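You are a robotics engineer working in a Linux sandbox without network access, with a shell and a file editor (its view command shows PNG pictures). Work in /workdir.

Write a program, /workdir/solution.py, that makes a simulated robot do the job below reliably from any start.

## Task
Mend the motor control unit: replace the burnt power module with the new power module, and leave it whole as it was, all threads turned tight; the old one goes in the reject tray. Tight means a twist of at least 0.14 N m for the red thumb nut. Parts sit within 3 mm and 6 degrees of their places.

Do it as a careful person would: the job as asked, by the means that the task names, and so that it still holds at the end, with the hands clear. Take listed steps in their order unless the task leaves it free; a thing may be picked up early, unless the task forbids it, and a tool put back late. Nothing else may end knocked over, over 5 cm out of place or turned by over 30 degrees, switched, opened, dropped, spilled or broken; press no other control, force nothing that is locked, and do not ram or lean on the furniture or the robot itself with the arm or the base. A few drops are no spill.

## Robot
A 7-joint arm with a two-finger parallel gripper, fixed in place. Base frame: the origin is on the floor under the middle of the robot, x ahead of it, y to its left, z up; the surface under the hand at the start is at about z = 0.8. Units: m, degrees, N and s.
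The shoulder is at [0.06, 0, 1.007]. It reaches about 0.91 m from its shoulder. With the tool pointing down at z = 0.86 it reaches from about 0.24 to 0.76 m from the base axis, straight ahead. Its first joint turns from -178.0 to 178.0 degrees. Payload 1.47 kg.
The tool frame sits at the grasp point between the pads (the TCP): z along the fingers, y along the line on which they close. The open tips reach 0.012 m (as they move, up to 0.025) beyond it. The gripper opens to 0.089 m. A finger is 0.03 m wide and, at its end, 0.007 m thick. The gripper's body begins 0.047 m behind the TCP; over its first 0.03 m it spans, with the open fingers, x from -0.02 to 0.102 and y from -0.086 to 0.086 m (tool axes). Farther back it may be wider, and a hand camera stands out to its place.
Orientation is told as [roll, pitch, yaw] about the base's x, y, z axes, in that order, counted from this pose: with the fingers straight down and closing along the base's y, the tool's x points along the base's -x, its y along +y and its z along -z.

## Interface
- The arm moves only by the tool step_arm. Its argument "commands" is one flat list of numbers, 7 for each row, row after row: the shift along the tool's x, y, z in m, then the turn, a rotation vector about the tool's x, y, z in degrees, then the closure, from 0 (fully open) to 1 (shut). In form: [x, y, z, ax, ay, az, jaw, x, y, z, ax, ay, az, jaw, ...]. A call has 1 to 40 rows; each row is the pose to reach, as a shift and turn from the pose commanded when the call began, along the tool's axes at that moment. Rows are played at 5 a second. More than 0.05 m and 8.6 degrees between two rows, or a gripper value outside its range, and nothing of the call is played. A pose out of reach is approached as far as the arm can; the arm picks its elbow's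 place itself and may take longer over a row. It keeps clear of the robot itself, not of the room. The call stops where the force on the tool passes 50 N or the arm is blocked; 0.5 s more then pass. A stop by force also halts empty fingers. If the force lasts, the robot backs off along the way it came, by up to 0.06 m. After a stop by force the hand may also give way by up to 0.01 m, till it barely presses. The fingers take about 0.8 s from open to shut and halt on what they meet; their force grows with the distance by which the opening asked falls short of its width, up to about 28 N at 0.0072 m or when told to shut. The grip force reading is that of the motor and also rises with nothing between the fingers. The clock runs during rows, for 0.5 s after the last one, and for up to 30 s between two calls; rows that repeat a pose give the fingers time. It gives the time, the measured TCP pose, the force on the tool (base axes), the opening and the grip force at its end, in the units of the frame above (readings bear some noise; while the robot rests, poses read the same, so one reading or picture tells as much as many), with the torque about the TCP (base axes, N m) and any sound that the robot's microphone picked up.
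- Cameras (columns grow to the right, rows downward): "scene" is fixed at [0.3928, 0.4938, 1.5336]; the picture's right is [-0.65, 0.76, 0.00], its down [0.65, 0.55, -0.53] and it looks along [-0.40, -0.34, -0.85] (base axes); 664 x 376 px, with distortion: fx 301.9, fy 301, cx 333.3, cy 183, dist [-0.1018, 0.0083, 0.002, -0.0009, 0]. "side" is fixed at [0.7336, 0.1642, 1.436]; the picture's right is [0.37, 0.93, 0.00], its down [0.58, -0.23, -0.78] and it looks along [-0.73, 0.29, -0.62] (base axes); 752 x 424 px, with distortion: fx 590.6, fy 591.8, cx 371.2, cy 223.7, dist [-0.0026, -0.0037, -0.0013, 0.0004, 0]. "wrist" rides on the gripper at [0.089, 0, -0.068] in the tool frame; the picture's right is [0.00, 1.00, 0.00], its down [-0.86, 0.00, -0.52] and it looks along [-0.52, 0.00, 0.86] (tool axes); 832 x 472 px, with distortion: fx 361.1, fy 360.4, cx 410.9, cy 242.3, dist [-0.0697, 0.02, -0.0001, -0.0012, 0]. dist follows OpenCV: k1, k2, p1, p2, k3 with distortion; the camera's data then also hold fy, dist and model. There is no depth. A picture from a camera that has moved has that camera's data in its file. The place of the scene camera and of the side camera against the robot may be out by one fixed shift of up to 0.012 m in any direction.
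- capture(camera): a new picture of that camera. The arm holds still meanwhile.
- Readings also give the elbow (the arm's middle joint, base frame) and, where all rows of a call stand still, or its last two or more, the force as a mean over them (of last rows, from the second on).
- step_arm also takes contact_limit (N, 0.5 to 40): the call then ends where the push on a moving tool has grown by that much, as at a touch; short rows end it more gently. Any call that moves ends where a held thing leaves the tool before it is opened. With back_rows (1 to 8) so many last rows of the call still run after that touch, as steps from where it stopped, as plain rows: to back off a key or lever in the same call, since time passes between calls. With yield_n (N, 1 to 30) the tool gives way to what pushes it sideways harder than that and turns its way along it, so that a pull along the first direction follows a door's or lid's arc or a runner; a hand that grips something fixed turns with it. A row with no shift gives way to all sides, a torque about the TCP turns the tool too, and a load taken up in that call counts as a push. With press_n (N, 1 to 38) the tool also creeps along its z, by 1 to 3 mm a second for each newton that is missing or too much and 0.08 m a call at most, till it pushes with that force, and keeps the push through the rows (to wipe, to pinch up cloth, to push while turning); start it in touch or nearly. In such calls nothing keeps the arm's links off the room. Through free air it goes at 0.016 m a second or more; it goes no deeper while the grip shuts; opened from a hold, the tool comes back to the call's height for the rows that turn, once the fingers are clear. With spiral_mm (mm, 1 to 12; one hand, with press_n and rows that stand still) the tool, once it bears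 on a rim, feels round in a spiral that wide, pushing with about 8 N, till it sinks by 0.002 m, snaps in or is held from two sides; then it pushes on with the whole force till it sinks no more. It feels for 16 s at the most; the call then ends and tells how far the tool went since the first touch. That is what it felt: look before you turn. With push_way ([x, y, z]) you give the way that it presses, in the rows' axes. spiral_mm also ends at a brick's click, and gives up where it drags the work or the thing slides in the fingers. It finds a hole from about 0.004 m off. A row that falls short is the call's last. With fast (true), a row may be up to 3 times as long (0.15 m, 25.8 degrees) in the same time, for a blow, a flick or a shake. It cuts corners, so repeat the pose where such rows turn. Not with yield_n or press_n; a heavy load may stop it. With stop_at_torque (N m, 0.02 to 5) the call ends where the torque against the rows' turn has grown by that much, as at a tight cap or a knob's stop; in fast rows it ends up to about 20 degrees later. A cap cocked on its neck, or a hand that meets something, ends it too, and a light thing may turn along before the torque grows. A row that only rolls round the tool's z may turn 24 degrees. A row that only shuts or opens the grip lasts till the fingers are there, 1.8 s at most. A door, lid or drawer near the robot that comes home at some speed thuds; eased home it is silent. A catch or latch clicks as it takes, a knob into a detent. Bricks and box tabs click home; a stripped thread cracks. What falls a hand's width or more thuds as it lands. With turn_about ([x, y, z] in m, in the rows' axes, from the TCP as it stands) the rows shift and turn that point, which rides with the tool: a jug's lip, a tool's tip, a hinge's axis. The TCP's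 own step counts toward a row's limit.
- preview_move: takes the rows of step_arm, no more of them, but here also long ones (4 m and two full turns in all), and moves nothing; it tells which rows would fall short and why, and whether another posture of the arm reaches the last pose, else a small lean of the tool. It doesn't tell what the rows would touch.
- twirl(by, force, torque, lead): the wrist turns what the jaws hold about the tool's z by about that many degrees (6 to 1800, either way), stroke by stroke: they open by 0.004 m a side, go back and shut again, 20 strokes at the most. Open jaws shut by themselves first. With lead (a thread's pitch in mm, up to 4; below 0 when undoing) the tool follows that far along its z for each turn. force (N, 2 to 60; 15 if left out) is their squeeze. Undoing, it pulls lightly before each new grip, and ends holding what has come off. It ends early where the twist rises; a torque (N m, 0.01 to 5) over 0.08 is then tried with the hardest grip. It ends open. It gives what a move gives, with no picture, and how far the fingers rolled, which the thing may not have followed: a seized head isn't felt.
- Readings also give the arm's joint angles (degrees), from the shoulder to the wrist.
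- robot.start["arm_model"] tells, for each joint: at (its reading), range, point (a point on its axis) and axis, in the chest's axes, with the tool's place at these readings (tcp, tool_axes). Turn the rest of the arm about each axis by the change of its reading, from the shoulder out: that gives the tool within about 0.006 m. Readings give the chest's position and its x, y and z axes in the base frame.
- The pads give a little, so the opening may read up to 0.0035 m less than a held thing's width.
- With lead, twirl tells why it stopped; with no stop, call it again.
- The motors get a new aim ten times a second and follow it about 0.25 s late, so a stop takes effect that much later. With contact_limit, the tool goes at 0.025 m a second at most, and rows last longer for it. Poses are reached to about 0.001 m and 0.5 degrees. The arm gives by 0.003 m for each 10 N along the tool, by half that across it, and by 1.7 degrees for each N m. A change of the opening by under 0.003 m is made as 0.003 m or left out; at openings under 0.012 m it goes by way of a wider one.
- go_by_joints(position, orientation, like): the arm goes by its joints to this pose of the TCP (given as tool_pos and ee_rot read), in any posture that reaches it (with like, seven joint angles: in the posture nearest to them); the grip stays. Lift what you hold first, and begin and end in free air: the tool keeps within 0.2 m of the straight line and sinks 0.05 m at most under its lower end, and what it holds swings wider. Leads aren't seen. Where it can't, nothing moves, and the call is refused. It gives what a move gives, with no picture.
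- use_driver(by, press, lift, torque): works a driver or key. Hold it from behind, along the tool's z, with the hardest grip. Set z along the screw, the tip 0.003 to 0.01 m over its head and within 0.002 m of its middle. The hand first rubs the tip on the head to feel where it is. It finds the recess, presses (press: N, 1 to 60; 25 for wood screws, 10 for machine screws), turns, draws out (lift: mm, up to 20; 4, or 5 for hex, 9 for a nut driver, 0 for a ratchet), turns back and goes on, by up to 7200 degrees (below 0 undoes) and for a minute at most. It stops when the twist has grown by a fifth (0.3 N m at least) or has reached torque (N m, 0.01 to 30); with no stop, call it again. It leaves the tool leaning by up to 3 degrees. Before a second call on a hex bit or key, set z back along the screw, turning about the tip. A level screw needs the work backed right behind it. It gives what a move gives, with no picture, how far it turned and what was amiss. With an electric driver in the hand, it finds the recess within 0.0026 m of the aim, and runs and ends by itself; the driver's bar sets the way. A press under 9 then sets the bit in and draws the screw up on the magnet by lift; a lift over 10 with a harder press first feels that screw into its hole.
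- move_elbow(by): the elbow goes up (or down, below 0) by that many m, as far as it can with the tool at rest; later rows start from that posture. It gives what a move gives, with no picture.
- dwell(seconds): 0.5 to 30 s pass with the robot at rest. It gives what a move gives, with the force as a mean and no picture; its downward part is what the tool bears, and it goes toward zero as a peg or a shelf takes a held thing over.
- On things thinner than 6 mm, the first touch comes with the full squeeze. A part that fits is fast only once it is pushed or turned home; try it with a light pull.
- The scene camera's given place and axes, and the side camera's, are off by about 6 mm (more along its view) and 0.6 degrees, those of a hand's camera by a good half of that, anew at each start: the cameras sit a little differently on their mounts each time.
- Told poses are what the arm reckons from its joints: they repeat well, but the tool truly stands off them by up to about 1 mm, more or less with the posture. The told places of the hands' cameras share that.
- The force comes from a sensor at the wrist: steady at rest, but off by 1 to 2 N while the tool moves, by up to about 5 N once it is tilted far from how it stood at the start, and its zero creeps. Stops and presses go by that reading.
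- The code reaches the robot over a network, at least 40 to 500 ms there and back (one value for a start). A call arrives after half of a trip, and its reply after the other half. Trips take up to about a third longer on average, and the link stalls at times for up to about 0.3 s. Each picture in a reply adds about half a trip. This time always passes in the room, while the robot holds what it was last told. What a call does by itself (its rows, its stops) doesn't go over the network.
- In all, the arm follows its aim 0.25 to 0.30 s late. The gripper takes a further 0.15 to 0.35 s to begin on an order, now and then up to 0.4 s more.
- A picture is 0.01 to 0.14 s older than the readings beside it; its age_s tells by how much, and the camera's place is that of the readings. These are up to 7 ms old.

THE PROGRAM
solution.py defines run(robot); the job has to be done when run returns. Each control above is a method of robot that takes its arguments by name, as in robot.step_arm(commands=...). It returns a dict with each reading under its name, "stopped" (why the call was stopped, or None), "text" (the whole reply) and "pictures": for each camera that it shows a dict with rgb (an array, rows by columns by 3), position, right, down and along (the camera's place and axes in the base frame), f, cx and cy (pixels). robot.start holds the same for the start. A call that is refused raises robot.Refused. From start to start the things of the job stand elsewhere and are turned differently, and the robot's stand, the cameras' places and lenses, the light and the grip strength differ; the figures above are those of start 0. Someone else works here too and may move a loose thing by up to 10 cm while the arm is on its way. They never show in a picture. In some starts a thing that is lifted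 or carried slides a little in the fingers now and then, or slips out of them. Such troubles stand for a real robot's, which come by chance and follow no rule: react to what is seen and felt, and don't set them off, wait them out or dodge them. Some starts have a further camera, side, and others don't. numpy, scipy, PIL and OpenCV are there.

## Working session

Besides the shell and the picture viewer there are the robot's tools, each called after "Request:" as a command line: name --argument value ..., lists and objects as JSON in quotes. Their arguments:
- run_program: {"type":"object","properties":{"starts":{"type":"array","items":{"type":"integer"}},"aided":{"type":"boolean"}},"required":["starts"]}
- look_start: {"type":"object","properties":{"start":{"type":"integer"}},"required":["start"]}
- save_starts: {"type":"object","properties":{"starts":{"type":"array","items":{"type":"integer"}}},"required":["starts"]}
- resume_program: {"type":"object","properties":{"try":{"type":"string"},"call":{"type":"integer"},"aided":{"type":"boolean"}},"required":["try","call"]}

Start 0 reads:
clock: 0.0
tool_pos: [-0.0011, 0.4834, 1.0441]
ee_rot: [0.0, 0.0, 0.0]
contact_force: [0.1, 0.0, 0.0]
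wrist_torque: [0.0, 0.01, 0.0]
gripper_width: 0.0887
grasp_force: 0.0
joint angles: [97.0, 1.6, 0.2, 102.4, 0.0, 76.0, -82.8]
elbow: [0.052, 0.0601, 1.2979]
chest position: [0.0001, 0.0001, 1.0068]
chest axes: [[1.0, 0.0, 0.0], [0.0, 1.0, 0.0], [0.0, 0.0, 1.0]]
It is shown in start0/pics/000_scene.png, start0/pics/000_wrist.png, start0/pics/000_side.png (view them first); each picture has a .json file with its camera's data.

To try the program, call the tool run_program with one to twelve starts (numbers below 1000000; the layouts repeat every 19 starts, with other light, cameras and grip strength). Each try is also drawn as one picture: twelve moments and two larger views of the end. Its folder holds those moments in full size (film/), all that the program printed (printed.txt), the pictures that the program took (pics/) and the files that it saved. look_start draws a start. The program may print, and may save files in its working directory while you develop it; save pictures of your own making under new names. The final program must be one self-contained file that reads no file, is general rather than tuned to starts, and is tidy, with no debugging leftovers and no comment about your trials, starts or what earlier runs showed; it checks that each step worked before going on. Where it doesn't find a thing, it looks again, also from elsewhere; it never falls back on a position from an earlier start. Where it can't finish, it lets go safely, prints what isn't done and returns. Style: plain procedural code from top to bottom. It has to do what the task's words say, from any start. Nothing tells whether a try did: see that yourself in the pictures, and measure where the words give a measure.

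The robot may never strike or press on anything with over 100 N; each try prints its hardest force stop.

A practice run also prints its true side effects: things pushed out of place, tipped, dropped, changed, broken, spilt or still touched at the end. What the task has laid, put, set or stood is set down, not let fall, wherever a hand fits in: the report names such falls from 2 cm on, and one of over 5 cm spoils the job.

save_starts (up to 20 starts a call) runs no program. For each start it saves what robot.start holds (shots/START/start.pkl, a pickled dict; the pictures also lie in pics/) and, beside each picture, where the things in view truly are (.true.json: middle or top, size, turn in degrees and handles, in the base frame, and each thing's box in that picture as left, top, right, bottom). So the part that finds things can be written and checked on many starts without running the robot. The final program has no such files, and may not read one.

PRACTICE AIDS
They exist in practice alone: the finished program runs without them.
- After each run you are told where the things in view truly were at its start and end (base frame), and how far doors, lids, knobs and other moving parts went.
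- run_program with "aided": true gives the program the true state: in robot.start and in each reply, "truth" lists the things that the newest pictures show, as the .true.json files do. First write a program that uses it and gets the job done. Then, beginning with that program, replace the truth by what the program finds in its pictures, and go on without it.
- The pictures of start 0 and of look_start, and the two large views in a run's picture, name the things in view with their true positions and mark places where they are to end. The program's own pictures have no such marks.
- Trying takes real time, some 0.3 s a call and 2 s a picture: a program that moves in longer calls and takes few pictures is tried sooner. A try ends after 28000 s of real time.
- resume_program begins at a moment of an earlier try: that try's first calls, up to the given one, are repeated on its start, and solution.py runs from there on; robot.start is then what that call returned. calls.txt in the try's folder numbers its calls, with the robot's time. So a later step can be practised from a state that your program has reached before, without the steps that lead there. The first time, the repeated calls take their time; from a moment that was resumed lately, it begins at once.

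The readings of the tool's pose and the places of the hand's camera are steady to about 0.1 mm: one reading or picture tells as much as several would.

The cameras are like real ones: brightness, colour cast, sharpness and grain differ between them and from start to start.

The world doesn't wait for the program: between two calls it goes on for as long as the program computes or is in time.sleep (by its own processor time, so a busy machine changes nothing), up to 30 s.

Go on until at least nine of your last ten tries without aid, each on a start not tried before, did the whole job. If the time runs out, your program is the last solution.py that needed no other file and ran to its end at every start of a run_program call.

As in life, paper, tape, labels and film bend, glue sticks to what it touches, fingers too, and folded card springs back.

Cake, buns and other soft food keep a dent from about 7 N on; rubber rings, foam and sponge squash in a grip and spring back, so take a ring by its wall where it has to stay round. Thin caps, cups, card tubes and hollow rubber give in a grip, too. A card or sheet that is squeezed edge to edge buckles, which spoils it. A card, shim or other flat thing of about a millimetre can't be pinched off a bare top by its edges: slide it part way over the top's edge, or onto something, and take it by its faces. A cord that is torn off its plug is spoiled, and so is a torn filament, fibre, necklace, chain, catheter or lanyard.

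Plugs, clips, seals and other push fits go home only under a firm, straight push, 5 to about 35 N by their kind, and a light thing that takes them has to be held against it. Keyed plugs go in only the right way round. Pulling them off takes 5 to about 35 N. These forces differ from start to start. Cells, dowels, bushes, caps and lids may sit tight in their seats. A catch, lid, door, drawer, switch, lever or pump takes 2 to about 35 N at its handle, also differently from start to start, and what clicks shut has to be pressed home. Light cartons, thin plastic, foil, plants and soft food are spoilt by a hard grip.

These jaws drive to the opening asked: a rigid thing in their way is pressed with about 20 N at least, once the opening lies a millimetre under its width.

```bash
cd /workdir; ls -laR . | head -50; cat start0/pics/*.json; nproc; free -g; python3 -c "import cv2, scipy, numpy, sys; print(cv2.__version__, scipy.__version__, numpy.__version__, sys.version)"
```

```text
.:
total 16
drwxr-xr-x  4 agent agent 4096 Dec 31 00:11 .
drwxr-xr-x 22 root  root  4096 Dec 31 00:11 ..
drwxr-xr-x  2 agent agent 4096 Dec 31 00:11 pics
drwxr-xr-x  3 agent agent 4096 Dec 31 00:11 start0

./pics:
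total 8
drwxr-xr-x 2 agent agent 4096 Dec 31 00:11 .
drwxr-xr-x 4 agent agent 4096 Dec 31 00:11 ..

./start0:
total 12
drwxr-xr-x 3 agent agent 4096 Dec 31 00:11 .
drwxr-xr-x 4 agent agent 4096 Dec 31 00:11 ..
drwxr-xr-x 2 agent agent 4096 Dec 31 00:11 pics

./start0/pics:
total 1428
drwxr-xr-x 2 agent agent   4096 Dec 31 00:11 .
drwxr-xr-x 3 agent agent   4096 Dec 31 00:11 ..
-rw-r--r-- 1 agent agent    275 Jan  1  1970 000_scene.json
-rw-r--r-- 1 agent agent 445604 Jan  1  1970 000_scene.png
-rw-r--r-- 1 agent agent    275 Jan  1  1970 000_side.json
-rw-r--r-- 1 agent agent 477913 Jan  1  1970 000_side.png
-rw-r--r-- 1 agent agent    271 Jan  1  1970 000_wrist.json
-rw-r--r-- 1 agent agent 515372 Jan  1  1970 000_wrist.png
{"position": [0.3928, 0.4938, 1.5336], "right": [-0.6505, 0.7595, 0.0], "down": [0.6453, 0.5527, -0.5274], "along": [-0.4006, -0.3431, -0.8496], "f": 301.9, "cx": 333.3, "cy": 183.0, "fy": 301.0, "dist": [-0.1018, 0.0083, 0.002, -0.0009, 0], "model": "radial", "age_s": 0.07}{"position": [0.7336, 0.1642, 1.436], "right": [0.3694, 0.9293, 0.0], "down": [0.5771, -0.2294, -0.7838], "along": [-0.7284, 0.2896, -0.621], "f": 590.6, "cx": 371.2, "cy": 223.7, "fy": 591.8, "dist": [-0.0026, -0.0037, -0.0013, 0.0004, 0], "model": "radial", "age_s": 0.042}{"position": [-0.0896, 0.4839, 1.1122], "right": [0.0005, 1.0, -0.0018], "down": [0.856, 0.0005, 0.517], "along": [0.517, -0.0019, -0.856], "f": 361.1, "cx": 410.9, "cy": 242.3, "fy": 360.4, "dist": [-0.0697, 0.02, -0.0001, -0.0012, 0], "model": "radial", "age_s": 0.017}2
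               total        used        free      shared  buff/cache   available
Mem:               3           0           3           0           0           3
Swap:              0           0           0
4.12.0 1.16.1 2.3.5 3.13.15 (main, Aug  5 2026, 12:25:43) [GCC 15.3.0]
```

View /workdir/start0/pics/000_scene.png

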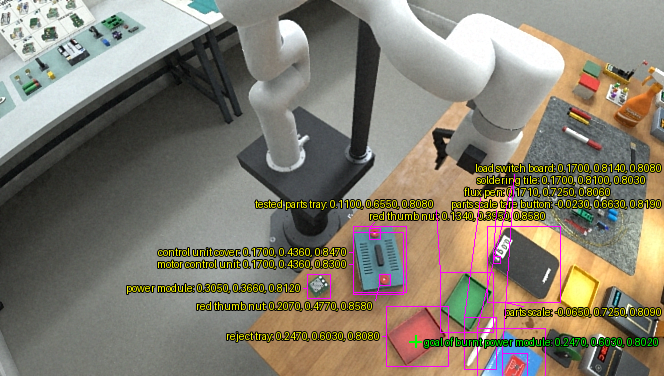

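View /workdir/start0/pics/000_wrist.png

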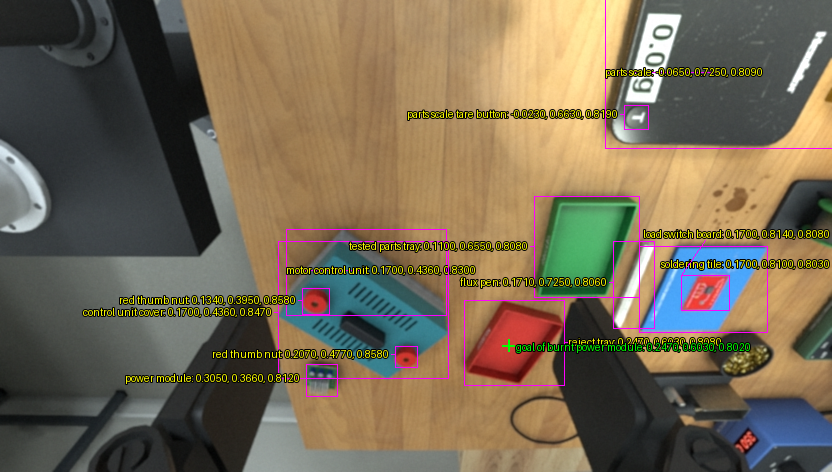

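View /workdir/start0/pics/000_side.png

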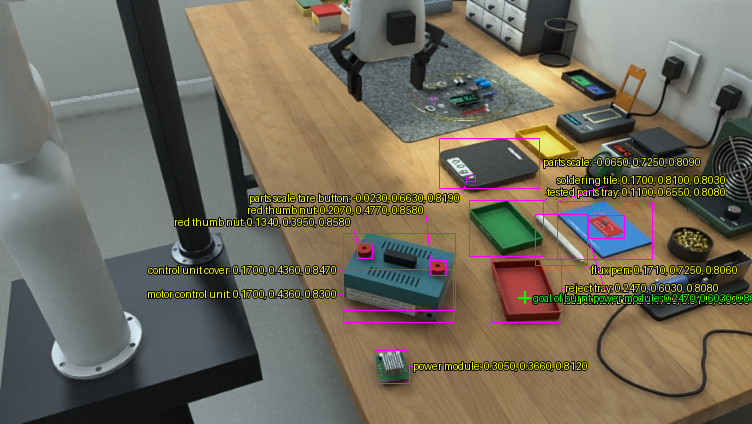

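Request:
save_starts --starts '[0,1,2,3,4,5,6,7,8,9,10,11,12,13,14,15,16,17,18]'

```text
shots/0: start.pkl, pics/000_scene.true.json, pics/000_wrist.true.json, pics/000_side.true.json
shots/1: start.pkl, pics/000_scene.true.json, pics/000_wrist.true.json, pics/000_side.true.json
shots/2: start.pkl, pics/000_scene.true.json, pics/000_wrist.true.json, pics/000_side.true.json
shots/3: start.pkl, pics/000_scene.true.json, pics/000_wrist.true.json, pics/000_side.true.json
shots/4: start.pkl, pics/000_scene.true.json, pics/000_wrist.true.json, pics/000_side.true.json
shots/5: start.pkl, pics/000_scene.true.json, pics/000_wrist.true.json, pics/000_side.true.json
shots/6: start.pkl, pics/000_scene.true.json, pics/000_wrist.true.json, pics/000_side.true.json
shots/7: start.pkl, pics/000_scene.true.json, pics/000_wrist.true.json, pics/000_side.true.json
shots/8: start.pkl, pics/000_scene.true.json, pics/000_wrist.true.json, pics/000_side.true.json
shots/9: start.pkl, pics/000_scene.true.json, pics/000_wrist.true.json, pics/000_side.true.json
shots/10: start.pkl, pics/000_scene.true.json, pics/000_wrist.true.json, pics/000_side.true.json
shots/11: start.pkl, pics/000_scene.true.json, pics/000_wrist.true.json, pics/000_side.true.json
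shots/12: start.pkl, pics/000_scene.true.json, pics/000_wrist.true.json, pics/000_side.true.json
shots/13: start.pkl, pics/000_scene.true.json, pics/000_wrist.true.json, pics/000_side.true.json
shots/14: start.pkl, pics/000_scene.true.json, pics/000_wrist.true.json, pics/000_side.true.json
shots/15: start.pkl, pics/000_scene.true.json, pics/000_wrist.true.json, pics/000_side.true.json
shots/16: start.pkl, pics/000_scene.true.json, pics/000_wrist.true.json, pics/000_side.true.json
shots/17: start.pkl, pics/000_scene.true.json, pics/000_wrist.true.json, pics/000_side.true.json
shots/18: start.pkl, pics/000_scene.true.json, pics/000_wrist.true.json, pics/000_side.true.json
```

```bash
cd /workdir; ls shots/0 shots/0/pics; cat shots/0/pics/000_wrist.true.json; echo; python3 -c "
import pickle
d=pickle.load(open('shots/0/start.pkl','rb'))
for k,v in d.items():
    if k=='pictures':
        for c,p in v.items():
            print(c,{a:(b if a!='rgb' else b.shape) for a,b in p.items()})
    else: print(k,':',v)
"
```

```text
shots/0:
pics
start.pkl

shots/0/pics:
000_scene.json
000_scene.png
000_scene.true.json
000_side.json
000_side.png
000_side.true.json
000_wrist.json
000_wrist.png
000_wrist.true.json
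{"time_s": 0.0, "things": [{"name": "motor control unit", "centre": [0.17, 0.436, 0.83], "size": [0.14, 0.096, 0.06], "yaw": 48.0, "tilt": 0, "foot_top_z": [0.8, 0.859], "box": [286, 229, 446, 315]}, {"name": "control unit cover", "centre": [0.17, 0.436, 0.847], "size": [0.14, 0.096, 0.042], "yaw": 48.0, "tilt": 0, "foot_top_z": [0.826, 0.868], "box": [278, 241, 448, 378]}, {"name": "power module", "centre": [0.305, 0.366, 0.812], "size": [0.038, 0.042, 0.025], "yaw": -101.0, "tilt": 0, "foot_top_z": [0.8, 0.825], "box": [306, 364, 337, 396]}, {"name": "red thumb nut", "centre": [0.134, 0.395, 0.858], "size": [0.022, 0.022, 0.012], "yaw": 48.0, "tilt": 0, "foot_top_z": [0.852, 0.864], "box": [302, 288, 329, 314]}, {"name": "red thumb nut", "centre": [0.207, 0.477, 0.858], "size": [0.022, 0.022, 0.012], "yaw": 48.0, "tilt": 0, "foot_top_z": [0.852, 0.864], "box": [395, 346, 417, 367]}, {"name": "reject tray", "top": [0.247, 0.603, 0.802], "size": [0.106, 0.072], "yaw": -19.0}, {"name": "parts scale tare button", "centre": [-0.023, 0.663, 0.819], "handles": [[-0.023, 0.663, 0.821]], "moves": "slides", "axis": [0.0, 0.0, -1.0], "now": -0.0, "shut_open": [0.0, 0.002], "box": [624, 105, 648, 129]}, {"name": "tested parts tray", "centre": [0.11, 0.655, 0.808], "size": [0.11, 0.076, 0.016], "yaw": 0.0, "tilt": 0, "foot_top_z": [0.8, 0.816], "box": [534, 196, 639, 297]}, {"name": "parts scale", "centre": [-0.065, 0.725, 0.809], "size": [0.13, 0.16, 0.018], "yaw": 0.0, "tilt": 0, "foot_top_z": [0.8, 0.818], "box": [605, -5, 838, 148]}, {"name": "reject tray", "centre": [0.247, 0.603, 0.808], "size": [0.11, 0.076, 0.016], "yaw": -19.0, "tilt": 0, "foot_top_z": [0.8, 0.816], "box": [464, 300, 564, 385]}, {"name": "flux pen", "centre": [0.171, 0.725, 0.806], "size": [0.011, 0.131, 0.011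], "yaw": -90.0, "tilt": 0, "foot_top_z": [0.8, 0.811], "box": [613, 241, 654, 328]}, {"name": "soldering tile", "centre": [0.17, 0.81, 0.803], "size": [0.12, 0.1, 0.006], "yaw": 0.0, "tilt": 0, "foot_top_z": [0.8, 0.806], "box": [639, 246, 767, 332]}, {"name": "load switch board", "centre": [0.17, 0.814, 0.808], "size": [0.05, 0.036, 0.004], "yaw": 0.0, "tilt": 0, "foot_top_z": [0.806, 0.81], "box": [681, 275, 729, 310]}]}
stopped : None
text : clock: 0.0
tool_pos: [-0.0011, 0.4834, 1.0441]
ee_rot: [0.0, 0.0, 0.0]
contact_force: [0.1, 0.0, 0.0]
wrist_torque: [0.0, 0.01, 0.0]
gripper_width: 0.0887
grasp_force: 0.0
joint angles: [97.0, 1.6, 0.2, 102.4, 0.0, 76.0, -82.8]
elbow: [0.052, 0.0601, 1.2979]
chest position: [0.0001, 0.0001, 1.0068]
chest axes: [[1.0, 0.0, 0.0], [0.0, 1.0, 0.0], [0.0, 0.0, 1.0]]
clock : 0.0
tool_pos : [-0.0011, 0.4834, 1.0441]
ee_rot : [0.0, 0.0, 0.0]
contact_force : [0.1, 0.0, 0.0]
wrist_torque : [0.0, 0.01, 0.0]
gripper_width : 0.0887
grasp_force : 0.0
joint angles : [97.0, 1.6, 0.2, 102.4, 0.0, 76.0, -82.8]
elbow : [0.052, 0.0601, 1.2979]
chest position : [0.0001, 0.0001, 1.0068]
chest axes : [[1.0, 0.0, 0.0], [0.0, 1.0, 0.0], [0.0, 0.0, 1.0]]
scene {'position': array([0.3928, 0.4938, 1.5336]), 'right': array([-0.6505,  0.7595,  0.    ]), 'down': array([ 0.6453,  0.5527, -0.5274]), 'along': array([-0.4006, -0.3431, -0.8496]), 'f': 301.9, 'cx': 333.3, 'cy': 183.0, 'fy': 301.0, 'dist': array([-0.1018,  0.0083,  0.002 , -0.0009,  0.    ]), 'model': 'radial', 'age_s': 0.07, 'rgb': (376, 664, 3)}
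wrist {'position': array([-0.0896,  0.4839,  1.1122]), 'right': array([ 5.0e-04,  1.0e+00, -1.8e-03]), 'down': array([8.56e-01, 5.00e-04, 5.17e-01]), 'along': array([ 0.517 , -0.0019, -0.856 ]), 'f': 361.1, 'cx': 410.9, 'cy': 242.3, 'fy': 360.4, 'dist': array([-0.0697,  0.02  , -0.0001, -0.0012,  0.    ]), 'model': 'radial', 'age_s': 0.017, 'rgb': (472, 832, 3)}
side {'position': array([0.7336, 0.1642, 1.436 ]), 'right': array([0.3694, 0.9293, 0.    ]), 'down': array([ 0.5771, -0.2294, -0.7838]), 'along': array([-0.7284,  0.2896, -0.621 ]), 'f': 590.6, 'cx': 371.2, 'cy': 223.7, 'fy': 591.8, 'dist': array([-0.0026, -0.0037, -0.0013,  0.0004,  0.    ]), 'model': 'radial', 'age_s': 0.042, 'rgb': (424, 752, 3)}
arm_model : {'at': [97.0, 1.57, 0.22, 102.43, -0.03, 76.04, -82.77], 'range': [[-175.0, 175.0], [-116.0, 118.0], [-175.0, 175.0], [-3.0, 181.0], [-175.0, 175.0], [-95.0, 178.0], [-175.0, 175.0]], 'point': [[0.06, 0.0, 0.0], [0.06, 0.0, 0.0], [0.059, 0.008, 0.2929], [0.0524, 0.06, 0.2914], [0.0083, 0.4083, 0.2838], [0.0083, 0.4083, 0.2838], [-0.0012, 0.4837, 0.1868]], 'axis': [[0.0, 0.0, 1.0], [-0.9925, -0.122, 0.0], [-0.0033, 0.0272, 0.9996], [-0.9921, -0.1257, 0.0001], [-0.122, 0.9626, -0.2419], [-0.9921, -0.1258, -0.0004], [0.0004, -0.0006, -1.0]], 'slides': [False, False, False, False, False, False, False], 'tcp': [-0.0011, 0.4836, 0.037], 'tool_axes': [[-1.0, 0.0001, -0.0004], [0.0001, 1.0, -0.0006], [0.0004, -0.0006, -1.0]]}
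```

```bash
cd /workdir; cat > summ.py <<'E'
import pickle, json, glob, sys
for s in range(19):
    d=pickle.load(open(f'shots/{s}/start.pkl','rb'))
    th={}
    for f in glob.glob(f'shots/{s}/pics/*.true.json'):
        for t in json.load(open(f))['things']:
            if 'centre' in t:
                th[(t['name'],tuple(t['centre']))]=t
    print('==',s,d['tool_pos'],d['ee_rot'],d['joint angles'],d['chest position'],list(d['pictures']), d['gripper_width'])
    for k,t in sorted(th.items()):
        if any(w in k[0] for w in ['unit','module','nut','tray']):
            print('   ',t['name'],t['centre'],t.get('size'),t.get('yaw'),t.get('foot_top_z'))
    print('    others:', sorted(set(k[0] for k in th if not any(w in k[0] for w in ['unit','module','nut','tray']))))
E
python3 summ.py
```

```text
== 0 [-0.0011, 0.4834, 1.0441] [0.0, 0.0, 0.0] [97.0, 1.6, 0.2, 102.4, 0.0, 76.0, -82.8] [0.0001, 0.0001, 1.0068] ['scene', 'wrist', 'side'] 0.0887
    control unit cover [0.17, 0.436, 0.847] [0.14, 0.096, 0.042] 48.0 [0.826, 0.868]
    motor control unit [0.17, 0.436, 0.83] [0.14, 0.096, 0.06] 48.0 [0.8, 0.859]
    power module [0.305, 0.366, 0.812] [0.038, 0.042, 0.025] -101.0 [0.8, 0.825]
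    red thumb nut [0.134, 0.395, 0.858] [0.022, 0.022, 0.012] 48.0 [0.852, 0.864]
    red thumb nut [0.207, 0.477, 0.858] [0.022, 0.022, 0.012] 48.0 [0.852, 0.864]
    reject tray [0.247, 0.603, 0.808] [0.11, 0.076, 0.016] -19.0 [0.8, 0.816]
    tested parts tray [0.11, 0.655, 0.808] [0.11, 0.076, 0.016] 0.0 [0.8, 0.816]
    others: ['flux pen', 'load switch board', 'parts scale', 'parts scale tare button', 'soldering tile']
== 1 [0.3351, 0.3193, 1.1393] [0.0, 0.0, 0.0] [49.1, -9.4, 0.2, 98.8, 0.0, 90.7, -130.8] [-0.0, 0.0001, 1.0068] ['scene', 'wrist', 'side'] 0.0887
    control unit cover [0.335, 0.527, 0.847] [0.14, 0.096, 0.042] 20.0 [0.826, 0.868]
    motor control unit [0.335, 0.527, 0.83] [0.14, 0.096, 0.06] 20.0 [0.8, 0.859]
    power module [0.425, 0.405, 0.812] [0.038, 0.042, 0.025] -111.0 [0.8, 0.825]
    red thumb nut [0.283, 0.507, 0.858] [0.022, 0.022, 0.012] 20.0 [0.852, 0.864]
    red thumb nut [0.386, 0.546, 0.858] [0.022, 0.022, 0.012] 20.0 [0.852, 0.864]
    reject tray [0.526, 0.51, 0.808] [0.11, 0.076, 0.016] -4.0 [0.8, 0.816]
    others: []
== 2 [0.1447, 0.3295, 1.0701] [0.0, 0.0, 0.0] [75.1, -27.0, 0.4, 125.7, 0.2, 81.3, -104.5] [0.0001, -0.0001, 1.007] ['scene', 'wrist', 'side'] 0.0887
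    control unit cover [0.285, 0.362, 0.847] [0.14, 0.096, 0.042] 11.0 [0.826, 0.868]
    motor control unit [0.285, 0.362, 0.83] [0.14, 0.096, 0.06] 11.0 [0.8, 0.859]
    power module [0.446, 0.449, 0.812] [0.038, 0.042, 0.025] 136.0 [0.8, 0.825]
    red thumb nut [0.231, 0.352, 0.858] [0.022, 0.022, 0.012] 11.0 [0.852, 0.864]
    red thumb nut [0.339, 0.373, 0.858] [0.022, 0.022, 0.012] 11.0 [0.852, 0.864]
    reject tray [0.325, 0.516, 0.808] [0.11, 0.076, 0.016] 17.0 [0.8, 0.816]
    tested parts tray [0.16, 0.555, 0.808] [0.11, 0.076, 0.016] 0.0 [0.8, 0.816]
    others: ['flux pen', 'parts scale', 'parts scale tare button']
== 3 [0.2798, 0.2758, 1.0433] [0.0, 0.0, 0.1] [50.6, -24.6, 0.7, 128.2, 0.3, 76.4, -128.9] [-0.0002, -0.0001, 1.0069] ['scene', 'wrist', 'side'] 0.0887
    control unit cover [0.392, 0.344, 0.847] [0.14, 0.096, 0.042] 38.0 [0.826, 0.868]
    motor control unit [0.392, 0.344, 0.83] [0.14, 0.096, 0.06] 38.0 [0.8, 0.859]
    power module [0.557, 0.358, 0.812] [0.038, 0.042, 0.025] -74.0 [0.8, 0.825]
    red thumb nut [0.349, 0.311, 0.858] [0.022, 0.022, 0.012] 38.0 [0.852, 0.864]
    red thumb nut [0.436, 0.378, 0.858] [0.022, 0.022, 0.012] 38.0 [0.852, 0.864]
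    reject tray [0.452, 0.508, 0.808] [0.11, 0.076, 0.016] -15.0 [0.8, 0.816]
    tested parts tray [0.31, 0.555, 0.808] [0.11, 0.076, 0.016] 0.0 [0.8, 0.816]
    others: ['flux pen', 'parts scale', 'parts scale tare button']
== 4 [0.4765, 0.241, 1.1403] [-0.1, 0.0, 0.1] [22.1, 2.6, 8.3, 85.3, -0.4, 92.1, -149.7] [-0.0001, -0.0, 1.0069] ['scene', 'wrist', 'side'] 0.0889
    control unit cover [0.237, 0.472, 0.847] [0.14, 0.096, 0.042] 7.0 [0.826, 0.868]
    motor control unit [0.237, 0.472, 0.83] [0.14, 0.096, 0.06] 7.0 [0.8, 0.859]
    power module [0.52, 0.432, 0.812] [0.038, 0.042, 0.025] 106.0 [0.8, 0.825]
    red thumb nut [0.182, 0.466, 0.858] [0.022, 0.022, 0.012] 7.0 [0.852, 0.864]
    red thumb nut [0.291, 0.479, 0.858] [0.022, 0.022, 0.012] 7.0 [0.852, 0.864]
    others: []
== 5 [0.3456, 0.3078, 1.1095] [0.1, 0.0, 0.0] [44.5, -10.9, 2.3, 105.2, 0.5, 85.6, -133.3] [0.0002, 0.0001, 1.0072] ['scene', 'wrist', 'side'] 0.0887
    control unit cover [0.371, 0.38, 0.847] [0.14, 0.096, 0.042] 8.0 [0.826, 0.868]
    motor control unit [0.371, 0.38, 0.83] [0.14, 0.096, 0.06] 8.0 [0.8, 0.859]
    power module [0.509, 0.322, 0.812] [0.038, 0.042, 0.025] -124.0 [0.8, 0.825]
    red thumb nut [0.317, 0.372, 0.858] [0.022, 0.022, 0.012] 8.0 [0.852, 0.864]
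    red thumb nut [0.426, 0.388, 0.858] [0.022, 0.022, 0.012] 8.0 [0.852, 0.864]
    reject tray [0.567, 0.431, 0.808] [0.11, 0.076, 0.016] 108.0 [0.8, 0.816]
    tested parts tray [0.26, 0.605, 0.808] [0.11, 0.076, 0.016] 0.0 [0.8, 0.816]
    others: []
== 6 [0.3988, 0.1419, 1.0561] [-0.1, 0.0, 0.0] [71.7, -29.4, -38.4, 123.1, -18.0, 81.2, -140.1] [0.0001, -0.0002, 1.0068] ['scene', 'wrist', 'side'] 0.0889
    control unit cover [0.337, 0.436, 0.847] [0.14, 0.096, 0.042] 8.0 [0.826, 0.868]
    motor control unit [0.337, 0.436, 0.83] [0.14, 0.096, 0.06] 8.0 [0.8, 0.859]
    power module [0.488, 0.38, 0.812] [0.038, 0.042, 0.025] 37.0 [0.8, 0.825]
    red thumb nut [0.283, 0.428, 0.858] [0.022, 0.022, 0.012] 8.0 [0.852, 0.864]
    red thumb nut [0.391, 0.444, 0.858] [0.022, 0.022, 0.012] 8.0 [0.852, 0.864]
    others: []
== 7 [0.4006, 0.3389, 1.1133] [0.0, 0.0, 0.0] [44.5, 1.2, 0.4, 91.5, 0.0, 87.3, -135.1] [-0.0, -0.0001, 1.0069] ['scene', 'wrist', 'side'] 0.0888
    control unit cover [0.311, 0.333, 0.847] [0.14, 0.096, 0.042] 40.0 [0.826, 0.868]
    motor control unit [0.311, 0.333, 0.83] [0.14, 0.096, 0.06] 40.0 [0.8, 0.859]
    power module [0.565, 0.25, 0.812] [0.038, 0.042, 0.025] -85.0 [0.8, 0.825]
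    red thumb nut [0.269, 0.298, 0.858] [0.022, 0.022, 0.012] 40.0 [0.852, 0.864]
    red thumb nut [0.354, 0.368, 0.858] [0.022, 0.022, 0.012] 40.0 [0.852, 0.864]
    reject tray [0.409, 0.525, 0.808] [0.11, 0.076, 0.016] 3.0 [0.8, 0.816]
    tested parts tray [0.26, 0.555, 0.808] [0.11, 0.076, 0.016] 0.0 [0.8, 0.816]
    others: ['flux pen']
== 8 [0.2382, 0.4418, 1.0573] [-0.1, 0.0, 0.0] [67.8, -0.6, 0.3, 102.7, 0.0, 77.9, -112.0] [-0.0002, 0.0001, 1.0071] ['scene', 'wrist', 'side'] 0.0888
    control unit cover [0.295, 0.411, 0.847] [0.14, 0.096, 0.042] -42.0 [0.826, 0.868]
    motor control unit [0.295, 0.411, 0.83] [0.14, 0.096, 0.06] -42.0 [0.8, 0.859]
    power module [0.473, 0.331, 0.812] [0.038, 0.042, 0.025] 154.0 [0.8, 0.825]
    red thumb nut [0.254, 0.448, 0.858] [0.022, 0.022, 0.012] -42.0 [0.852, 0.864]
    red thumb nut [0.336, 0.374, 0.858] [0.022, 0.022, 0.012] -42.0 [0.852, 0.864]
    reject tray [0.413, 0.579, 0.808] [0.11, 0.076, 0.016] 15.0 [0.8, 0.816]
    tested parts tray [0.26, 0.605, 0.808] [0.11, 0.076, 0.016] 0.0 [0.8, 0.816]
    others: ['flux pen', 'load switch board', 'parts scale', 'parts scale tare button', 'solder reel', 'soldering tile']
== 9 [0.3423, 0.3816, 1.0744] [-0.1, 0.0, 0.0] [52.0, -0.8, 1.5, 100.1, 0.0, 80.7, -126.5] [-0.0001, 0.0001, 1.0069] ['scene', 'wrist', 'side'] 0.0889
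    control unit cover [0.212, 0.422, 0.847] [0.14, 0.096, 0.042] -62.0 [0.826, 0.868]
    motor control unit [0.212, 0.422, 0.83] [0.14, 0.096, 0.06] -62.0 [0.8, 0.859]
    power module [0.475, 0.387, 0.812] [0.038, 0.042, 0.025] -5.0 [0.8, 0.825]
    red thumb nut [0.186, 0.471, 0.858] [0.022, 0.022, 0.012] -62.0 [0.852, 0.864]
    red thumb nut [0.238, 0.374, 0.858] [0.022, 0.022, 0.012] -62.0 [0.852, 0.864]
    reject tray [0.313, 0.584, 0.808] [0.11, 0.076, 0.016] -16.0 [0.8, 0.816]
    tested parts tray [0.16, 0.605, 0.808] [0.11, 0.076, 0.016] 0.0 [0.8, 0.816]
    others: ['flux pen', 'iron cord', 'soldering iron']
== 10 [0.0393, 0.4612, 1.1403] [0.0, 0.0, 0.0] [92.0, -1.4, 0.5, 90.0, 0.0, 91.4, -87.4] [0.0002, -0.0002, 1.0069] ['scene', 'wrist', 'side'] 0.089
    control unit cover [0.248, 0.33, 0.847] [0.14, 0.096, 0.042] -11.0 [0.826, 0.868]
    motor control unit [0.248, 0.33, 0.83] [0.14, 0.096, 0.06] -11.0 [0.8, 0.859]
    power module [0.383, 0.28, 0.812] [0.038, 0.042, 0.025] 172.0 [0.8, 0.825]
    red thumb nut [0.194, 0.34, 0.858] [0.022, 0.022, 0.012] -11.0 [0.852, 0.864]
    red thumb nut [0.302, 0.319, 0.858] [0.022, 0.022, 0.012] -11.0 [0.852, 0.864]
    tested parts tray [0.21, 0.555, 0.808] [0.11, 0.076, 0.016] 0.0 [0.8, 0.816]
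    others: ['flux pen', 'parts scale', 'parts scale tare button']
== 11 [-0.0595, 0.5021, 1.1163] [0.0, 0.0, 0.0] [103.1, 8.8, 0.3, 81.6, 0.0, 89.5, -76.6] [-0.0001, 0.0001, 1.0069] ['scene', 'wrist', 'side'] 0.0888
    control unit cover [0.25, 0.547, 0.847] [0.14, 0.096, 0.042] 17.0 [0.826, 0.868]
    motor control unit [0.25, 0.547, 0.83] [0.14, 0.096, 0.06] 17.0 [0.8, 0.859]
    power module [0.298, 0.411, 0.812] [0.038, 0.042, 0.025] 174.0 [0.8, 0.825]
    red thumb nut [0.198, 0.531, 0.858] [0.022, 0.022, 0.012] 17.0 [0.852, 0.864]
    red thumb nut [0.303, 0.563, 0.858] [0.022, 0.022, 0.012] 17.0 [0.852, 0.864]
    others: ['mini speaker', 'parts scale', 'parts scale tare button']
== 12 [0.1853, 0.4215, 1.0576] [-0.1, 0.0, 0.0] [72.8, -7.7, 0.7, 110.4, 0.1, 77.3, -106.6] [0.0, -0.0001, 1.007] ['scene', 'wrist', 'side'] 0.0887
    control unit cover [0.43, 0.373, 0.847] [0.14, 0.096, 0.042] -15.0 [0.826, 0.868]
    motor control unit [0.43, 0.373, 0.83] [0.14, 0.096, 0.06] -15.0 [0.8, 0.859]
    power module [0.552, 0.357, 0.812] [0.038, 0.042, 0.025] -73.0 [0.8, 0.825]
    red thumb nut [0.377, 0.387, 0.858] [0.022, 0.022, 0.012] -15.0 [0.852, 0.864]
    red thumb nut [0.483, 0.359, 0.858] [0.022, 0.022, 0.012] -15.0 [0.852, 0.864]
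    reject tray [0.395, 0.558, 0.808] [0.11, 0.076, 0.016] 8.0 [0.8, 0.816]
    tested parts tray [0.26, 0.605, 0.808] [0.11, 0.076, 0.016] 0.0 [0.8, 0.816]
    others: ['flux pen', 'load switch board', 'parts scale', 'parts scale tare button', 'soldering tile']
== 13 [0.1294, 0.3945, 1.0835] [0.0, 0.0, 0.0] [79.6, -15.1, 0.4, 113.5, 0.1, 81.6, -100.1] [0.0001, 0.0002, 1.007] ['scene', 'wrist', 'side'] 0.0888
    control unit cover [0.323, 0.47, 0.847] [0.14, 0.096, 0.042] -26.0 [0.826, 0.868]
    motor control unit [0.323, 0.47, 0.83] [0.14, 0.096, 0.06] -26.0 [0.8, 0.859]
    power module [0.173, 0.482, 0.812] [0.038, 0.042, 0.025] 7.0 [0.8, 0.825]
    red thumb nut [0.273, 0.495, 0.858] [0.022, 0.022, 0.012] -26.0 [0.852, 0.864]
    red thumb nut [0.372, 0.446, 0.858] [0.022, 0.022, 0.012] -26.0 [0.852, 0.864]
    reject tray [0.253, 0.632, 0.808] [0.11, 0.076, 0.016] -32.0 [0.8, 0.816]
    tested parts tray [0.11, 0.705, 0.808] [0.11, 0.076, 0.016] 0.0 [0.8, 0.816]
    others: ['parts scale tare button']
== 14 [0.2698, 0.3775, 1.1265] [0.0, 0.0, -0.1] [59.9, -8.0, 1.0, 99.4, 0.1, 88.6, -119.1] [-0.0001, -0.0, 1.007] ['scene', 'wrist', 'side'] 0.0888
    control unit cover [0.315, 0.318, 0.847] [0.14, 0.096, 0.042] 11.0 [0.826, 0.868]
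    motor control unit [0.315, 0.318, 0.83] [0.14, 0.096, 0.06] 11.0 [0.8, 0.859]
    power module [0.456, 0.355, 0.812] [0.038, 0.042, 0.025] 95.0 [0.8, 0.825]
    red thumb nut [0.261, 0.307, 0.858] [0.022, 0.022, 0.012] 11.0 [0.852, 0.864]
    red thumb nut [0.369, 0.328, 0.858] [0.022, 0.022, 0.012] 11.0 [0.852, 0.864]
    reject tray [0.346, 0.531, 0.808] [0.11, 0.076, 0.016] -21.0 [0.8, 0.816]
    tested parts tray [0.21, 0.555, 0.808] [0.11, 0.076, 0.016] 0.0 [0.8, 0.816]
    others: ['flux pen', 'parts scale tare button']
== 15 [0.2974, 0.3657, 1.0556] [0.0, 0.0, 0.0] [55.9, -8.4, 1.0, 111.6, 0.1, 76.9, -123.1] [0.0001, -0.0001, 1.0071] ['scene', 'wrist', 'side'] 0.0887
    control unit cover [0.207, 0.335, 0.847] [0.14, 0.096, 0.042] 52.0 [0.826, 0.868]
    motor control unit [0.207, 0.335, 0.83] [0.14, 0.096, 0.06] 52.0 [0.8, 0.859]
    power module [0.381, 0.316, 0.812] [0.038, 0.042, 0.025] 54.0 [0.8, 0.825]
    red thumb nut [0.173, 0.291, 0.858] [0.022, 0.022, 0.012] 52.0 [0.852, 0.864]
    red thumb nut [0.24, 0.378, 0.858] [0.022, 0.022, 0.012] 52.0 [0.852, 0.864]
    reject tray [0.274, 0.486, 0.808] [0.11, 0.076, 0.016] 16.0 [0.8, 0.816]
    tested parts tray [0.11, 0.555, 0.808] [0.11, 0.076, 0.016] 0.0 [0.8, 0.816]
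    others: ['flux pen', 'iron cord', 'iron stand', 'load switch board', 'parts scale tare button', 'soldering iron', 'soldering tile']
== 16 [-0.021, 0.4562, 1.1245] [0.0, 0.0, 0.0] [97.8, -1.8, 2.2, 93.1, 0.1, 88.7, -80.0] [0.0001, -0.0, 1.0069] ['scene', 'wrist', 'side'] 0.0889
    control unit cover [0.348, 0.414, 0.847] [0.14, 0.096, 0.042] -16.0 [0.826, 0.868]
    motor control unit [0.348, 0.414, 0.83] [0.14, 0.096, 0.06] -16.0 [0.8, 0.859]
    power module [0.5, 0.31, 0.812] [0.038, 0.042, 0.025] -157.0 [0.8, 0.825]
    red thumb nut [0.295, 0.43, 0.858] [0.022, 0.022, 0.012] -16.0 [0.852, 0.864]
    red thumb nut [0.401, 0.398, 0.858] [0.022, 0.022, 0.012] -16.0 [0.852, 0.864]
    tested parts tray [0.21, 0.555, 0.808] [0.11, 0.076, 0.016] 0.0 [0.8, 0.816]
    others: ['amplifier board', 'carrier board', 'mini speaker', 'parts scale', 'parts scale tare button']
== 17 [0.3175, 0.3367, 1.1419] [0.0, 0.0, 0.0] [52.5, -8.9, 0.1, 97.8, 0.0, 91.1, -127.4] [0.0001, 0.0, 1.0071] ['scene', 'wrist', 'side'] 0.0888
    control unit cover [0.363, 0.471, 0.847] [0.14, 0.096, 0.042] 78.0 [0.826, 0.868]
    motor control unit [0.363, 0.471, 0.83] [0.14, 0.096, 0.06] 78.0 [0.8, 0.859]
    power module [0.642, 0.404, 0.812] [0.038, 0.042, 0.025] 116.0 [0.8, 0.825]
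    red thumb nut [0.351, 0.418, 0.858] [0.022, 0.022, 0.012] 78.0 [0.852, 0.864]
    red thumb nut [0.374, 0.525, 0.858] [0.022, 0.022, 0.012] 78.0 [0.852, 0.864]
    others: []
== 18 [0.4121, 0.0973, 1.0597] [0.0, 0.0, 0.0] [86.9, -42.6, -50.3, 121.4, -31.4, 89.1, -134.1] [0.0, 0.0001, 1.007] ['scene', 'wrist', 'side'] 0.0888
    control unit cover [0.262, 0.434, 0.847] [0.14, 0.096, 0.042] -19.0 [0.826, 0.868]
    motor control unit [0.262, 0.434, 0.83] [0.14, 0.096, 0.06] -19.0 [0.8, 0.859]
    power module [0.481, 0.364, 0.812] [0.038, 0.042, 0.025] -114.0 [0.8, 0.825]
    red thumb nut [0.21, 0.452, 0.858] [0.022, 0.022, 0.012] -19.0 [0.852, 0.864]
    red thumb nut [0.314, 0.416, 0.858] [0.022, 0.022, 0.012] -19.0 [0.852, 0.864]
    others: []
```

```bash
cd /workdir; mkdir -p v; cat > mont.py <<'E'
import pickle, cv2, numpy as np
for cam in ['scene','wrist','side']:
    ims=[]
    for s in range(19):
        d=pickle.load(open(f'shots/{s}/start.pkl','rb'))
        im=d['pictures'][cam]['rgb'][:,:,::-1].copy()
        print(cam,s,im.shape, d['pictures'][cam]['f'], d['pictures'][cam]['position'])
        im=cv2.resize(im,(664,376))
        cv2.putText(im,str(s),(5,25),0,0.9,(0,255,255),2)
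        ims.append(im)
    ims.append(np.zeros_like(ims[0]));ims.append(np.zeros_like(ims[0]))
    rows=[np.hstack(ims[i:i+3]) for i in range(0,21,3)]
    cv2.imwrite(f'v/{cam}_a.jpg',np.vstack(rows[:4]))
    cv2.imwrite(f'v/{cam}_b.jpg',np.vstack(rows[4:]))
E
python3 mont.py
```

```text
scene 0 (376, 664, 3) 301.9 [0.3928 0.4938 1.5336]
scene 1 (376, 664, 3) 339.4 [0.0552 0.4951 1.5324]
scene 2 (376, 664, 3) 320.9 [0.3956 0.4963 1.5318]
scene 3 (376, 664, 3) 303.3 [0.3953 0.6511 1.5316]
scene 4 (376, 664, 3) 325.8 [0.062  0.5014 1.3756]
scene 5 (376, 664, 3) 367.5 [0.4046 0.64   1.3747]
scene 6 (376, 664, 3) 314.7 [0.2301 0.6445 1.5351]
scene 7 (376, 664, 3) 341.4 [0.0599 0.4994 1.5338]
scene 8 (376, 664, 3) 319.9 [0.3986 0.6441 1.372 ]
scene 9 (376, 664, 3) 367.7 [0.4014 0.6473 1.5311]
scene 10 (376, 664, 3) 302.5 [0.2273 0.6443 1.5335]
scene 11 (376, 664, 3) 280.2 [0.0481 0.6421 1.3729]
scene 12 (376, 664, 3) 368.0 [0.3971 0.4964 1.3715]
scene 13 (376, 664, 3) 350.3 [0.3988 0.5057 1.5318]
scene 14 (376, 664, 3) 298.1 [0.397  0.4926 1.3728]
scene 15 (376, 664, 3) 318.7 [0.0501 0.6413 1.3732]
scene 16 (376, 664, 3) 277.9 [0.0487 0.5048 1.5316]
scene 17 (376, 664, 3) 349.2 [0.0622 0.4994 1.3756]
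scene 18 (376, 664, 3) 310.0 [0.4006 0.64   1.3739]
wrist 0 (472, 832, 3) 361.1 [-0.0896  0.4839  1.1122]
wrist 1 (472, 832, 3) 361.1 [0.248  0.3192 1.2087]
wrist 2 (472, 832, 3) 361.1 [0.0582 0.3297 1.1394]
wrist 3 (472, 832, 3) 361.1 [0.1929 0.2764 1.1128]
wrist 4 (472, 832, 3) 361.1 [0.3895 0.2412 1.2095]
wrist 5 (472, 832, 3) 361.1 [0.259  0.3072 1.1791]
wrist 6 (472, 832, 3) 361.1 [0.3119 0.1423 1.1258]
wrist 7 (472, 832, 3) 361.1 [0.3135 0.3391 1.1831]
wrist 8 (472, 832, 3) 361.1 [0.1517 0.4415 1.127 ]
wrist 9 (472, 832, 3) 361.1 [0.2553 0.382  1.1441]
wrist 10 (472, 832, 3) 361.1 [-0.0477  0.461   1.2099]
wrist 11 (472, 832, 3) 361.1 [-0.1456  0.5017  1.1859]
wrist 12 (472, 832, 3) 361.1 [0.0983 0.4211 1.1272]
wrist 13 (472, 832, 3) 361.1 [0.0431 0.395  1.1528]
wrist 14 (472, 832, 3) 361.1 [0.1834 0.3768 1.1963]
wrist 15 (472, 832, 3) 361.1 [0.211  0.3661 1.1249]
wrist 16 (472, 832, 3) 361.1 [-0.108   0.4555  1.1939]
wrist 17 (472, 832, 3) 361.1 [0.2309 0.3369 1.2114]
wrist 18 (472, 832, 3) 361.1 [0.3244 0.0973 1.1289]
side 0 (424, 752, 3) 590.6 [0.7336 0.1642 1.436 ]
side 1 (424, 752, 3) 590.6 [-0.1636  0.5531  1.4904]
side 2 (424, 752, 3) 590.6 [0.6779 0.0868 1.5354]
side 3 (424, 752, 3) 590.6 [-0.1319  0.7728  1.3355]
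side 4 (424, 752, 3) 452.4 [0.7436 0.6071 1.6043]
side 5 (424, 752, 3) 590.6 [0.8204 0.1661 1.5805]
side 6 (424, 752, 3) 590.6 [0.0021 0.7917 1.6363]
side 7 (424, 752, 3) 590.6 [ 0.5612 -0.2599  1.4249]
side 8 (424, 752, 3) 590.6 [ 0.5491 -0.1155  1.4545]
side 9 (424, 752, 3) 590.6 [-0.3298  0.6271  1.366 ]
side 10 (424, 752, 3) 461.6 [0.8486 0.6115 1.4179]
side 11 (424, 752, 3) 532.2 [0.7947 0.4906 1.5039]
side 12 (424, 752, 3) 590.6 [0.7751 0.1642 1.5317]
side 13 (424, 752, 3) 590.6 [0.5541 0.1773 1.572 ]
side 14 (424, 752, 3) 494.5 [0.6706 0.5739 1.5877]
side 15 (424, 752, 3) 590.6 [0.6357 0.1058 1.5661]
side 16 (424, 752, 3) 531.9 [ 0.6425 -0.136   1.3437]
side 17 (424, 752, 3) 590.6 [-0.0486  0.5279  1.5861]
side 18 (424, 752, 3) 590.6 [-0.2796  0.3515  1.5037]
```

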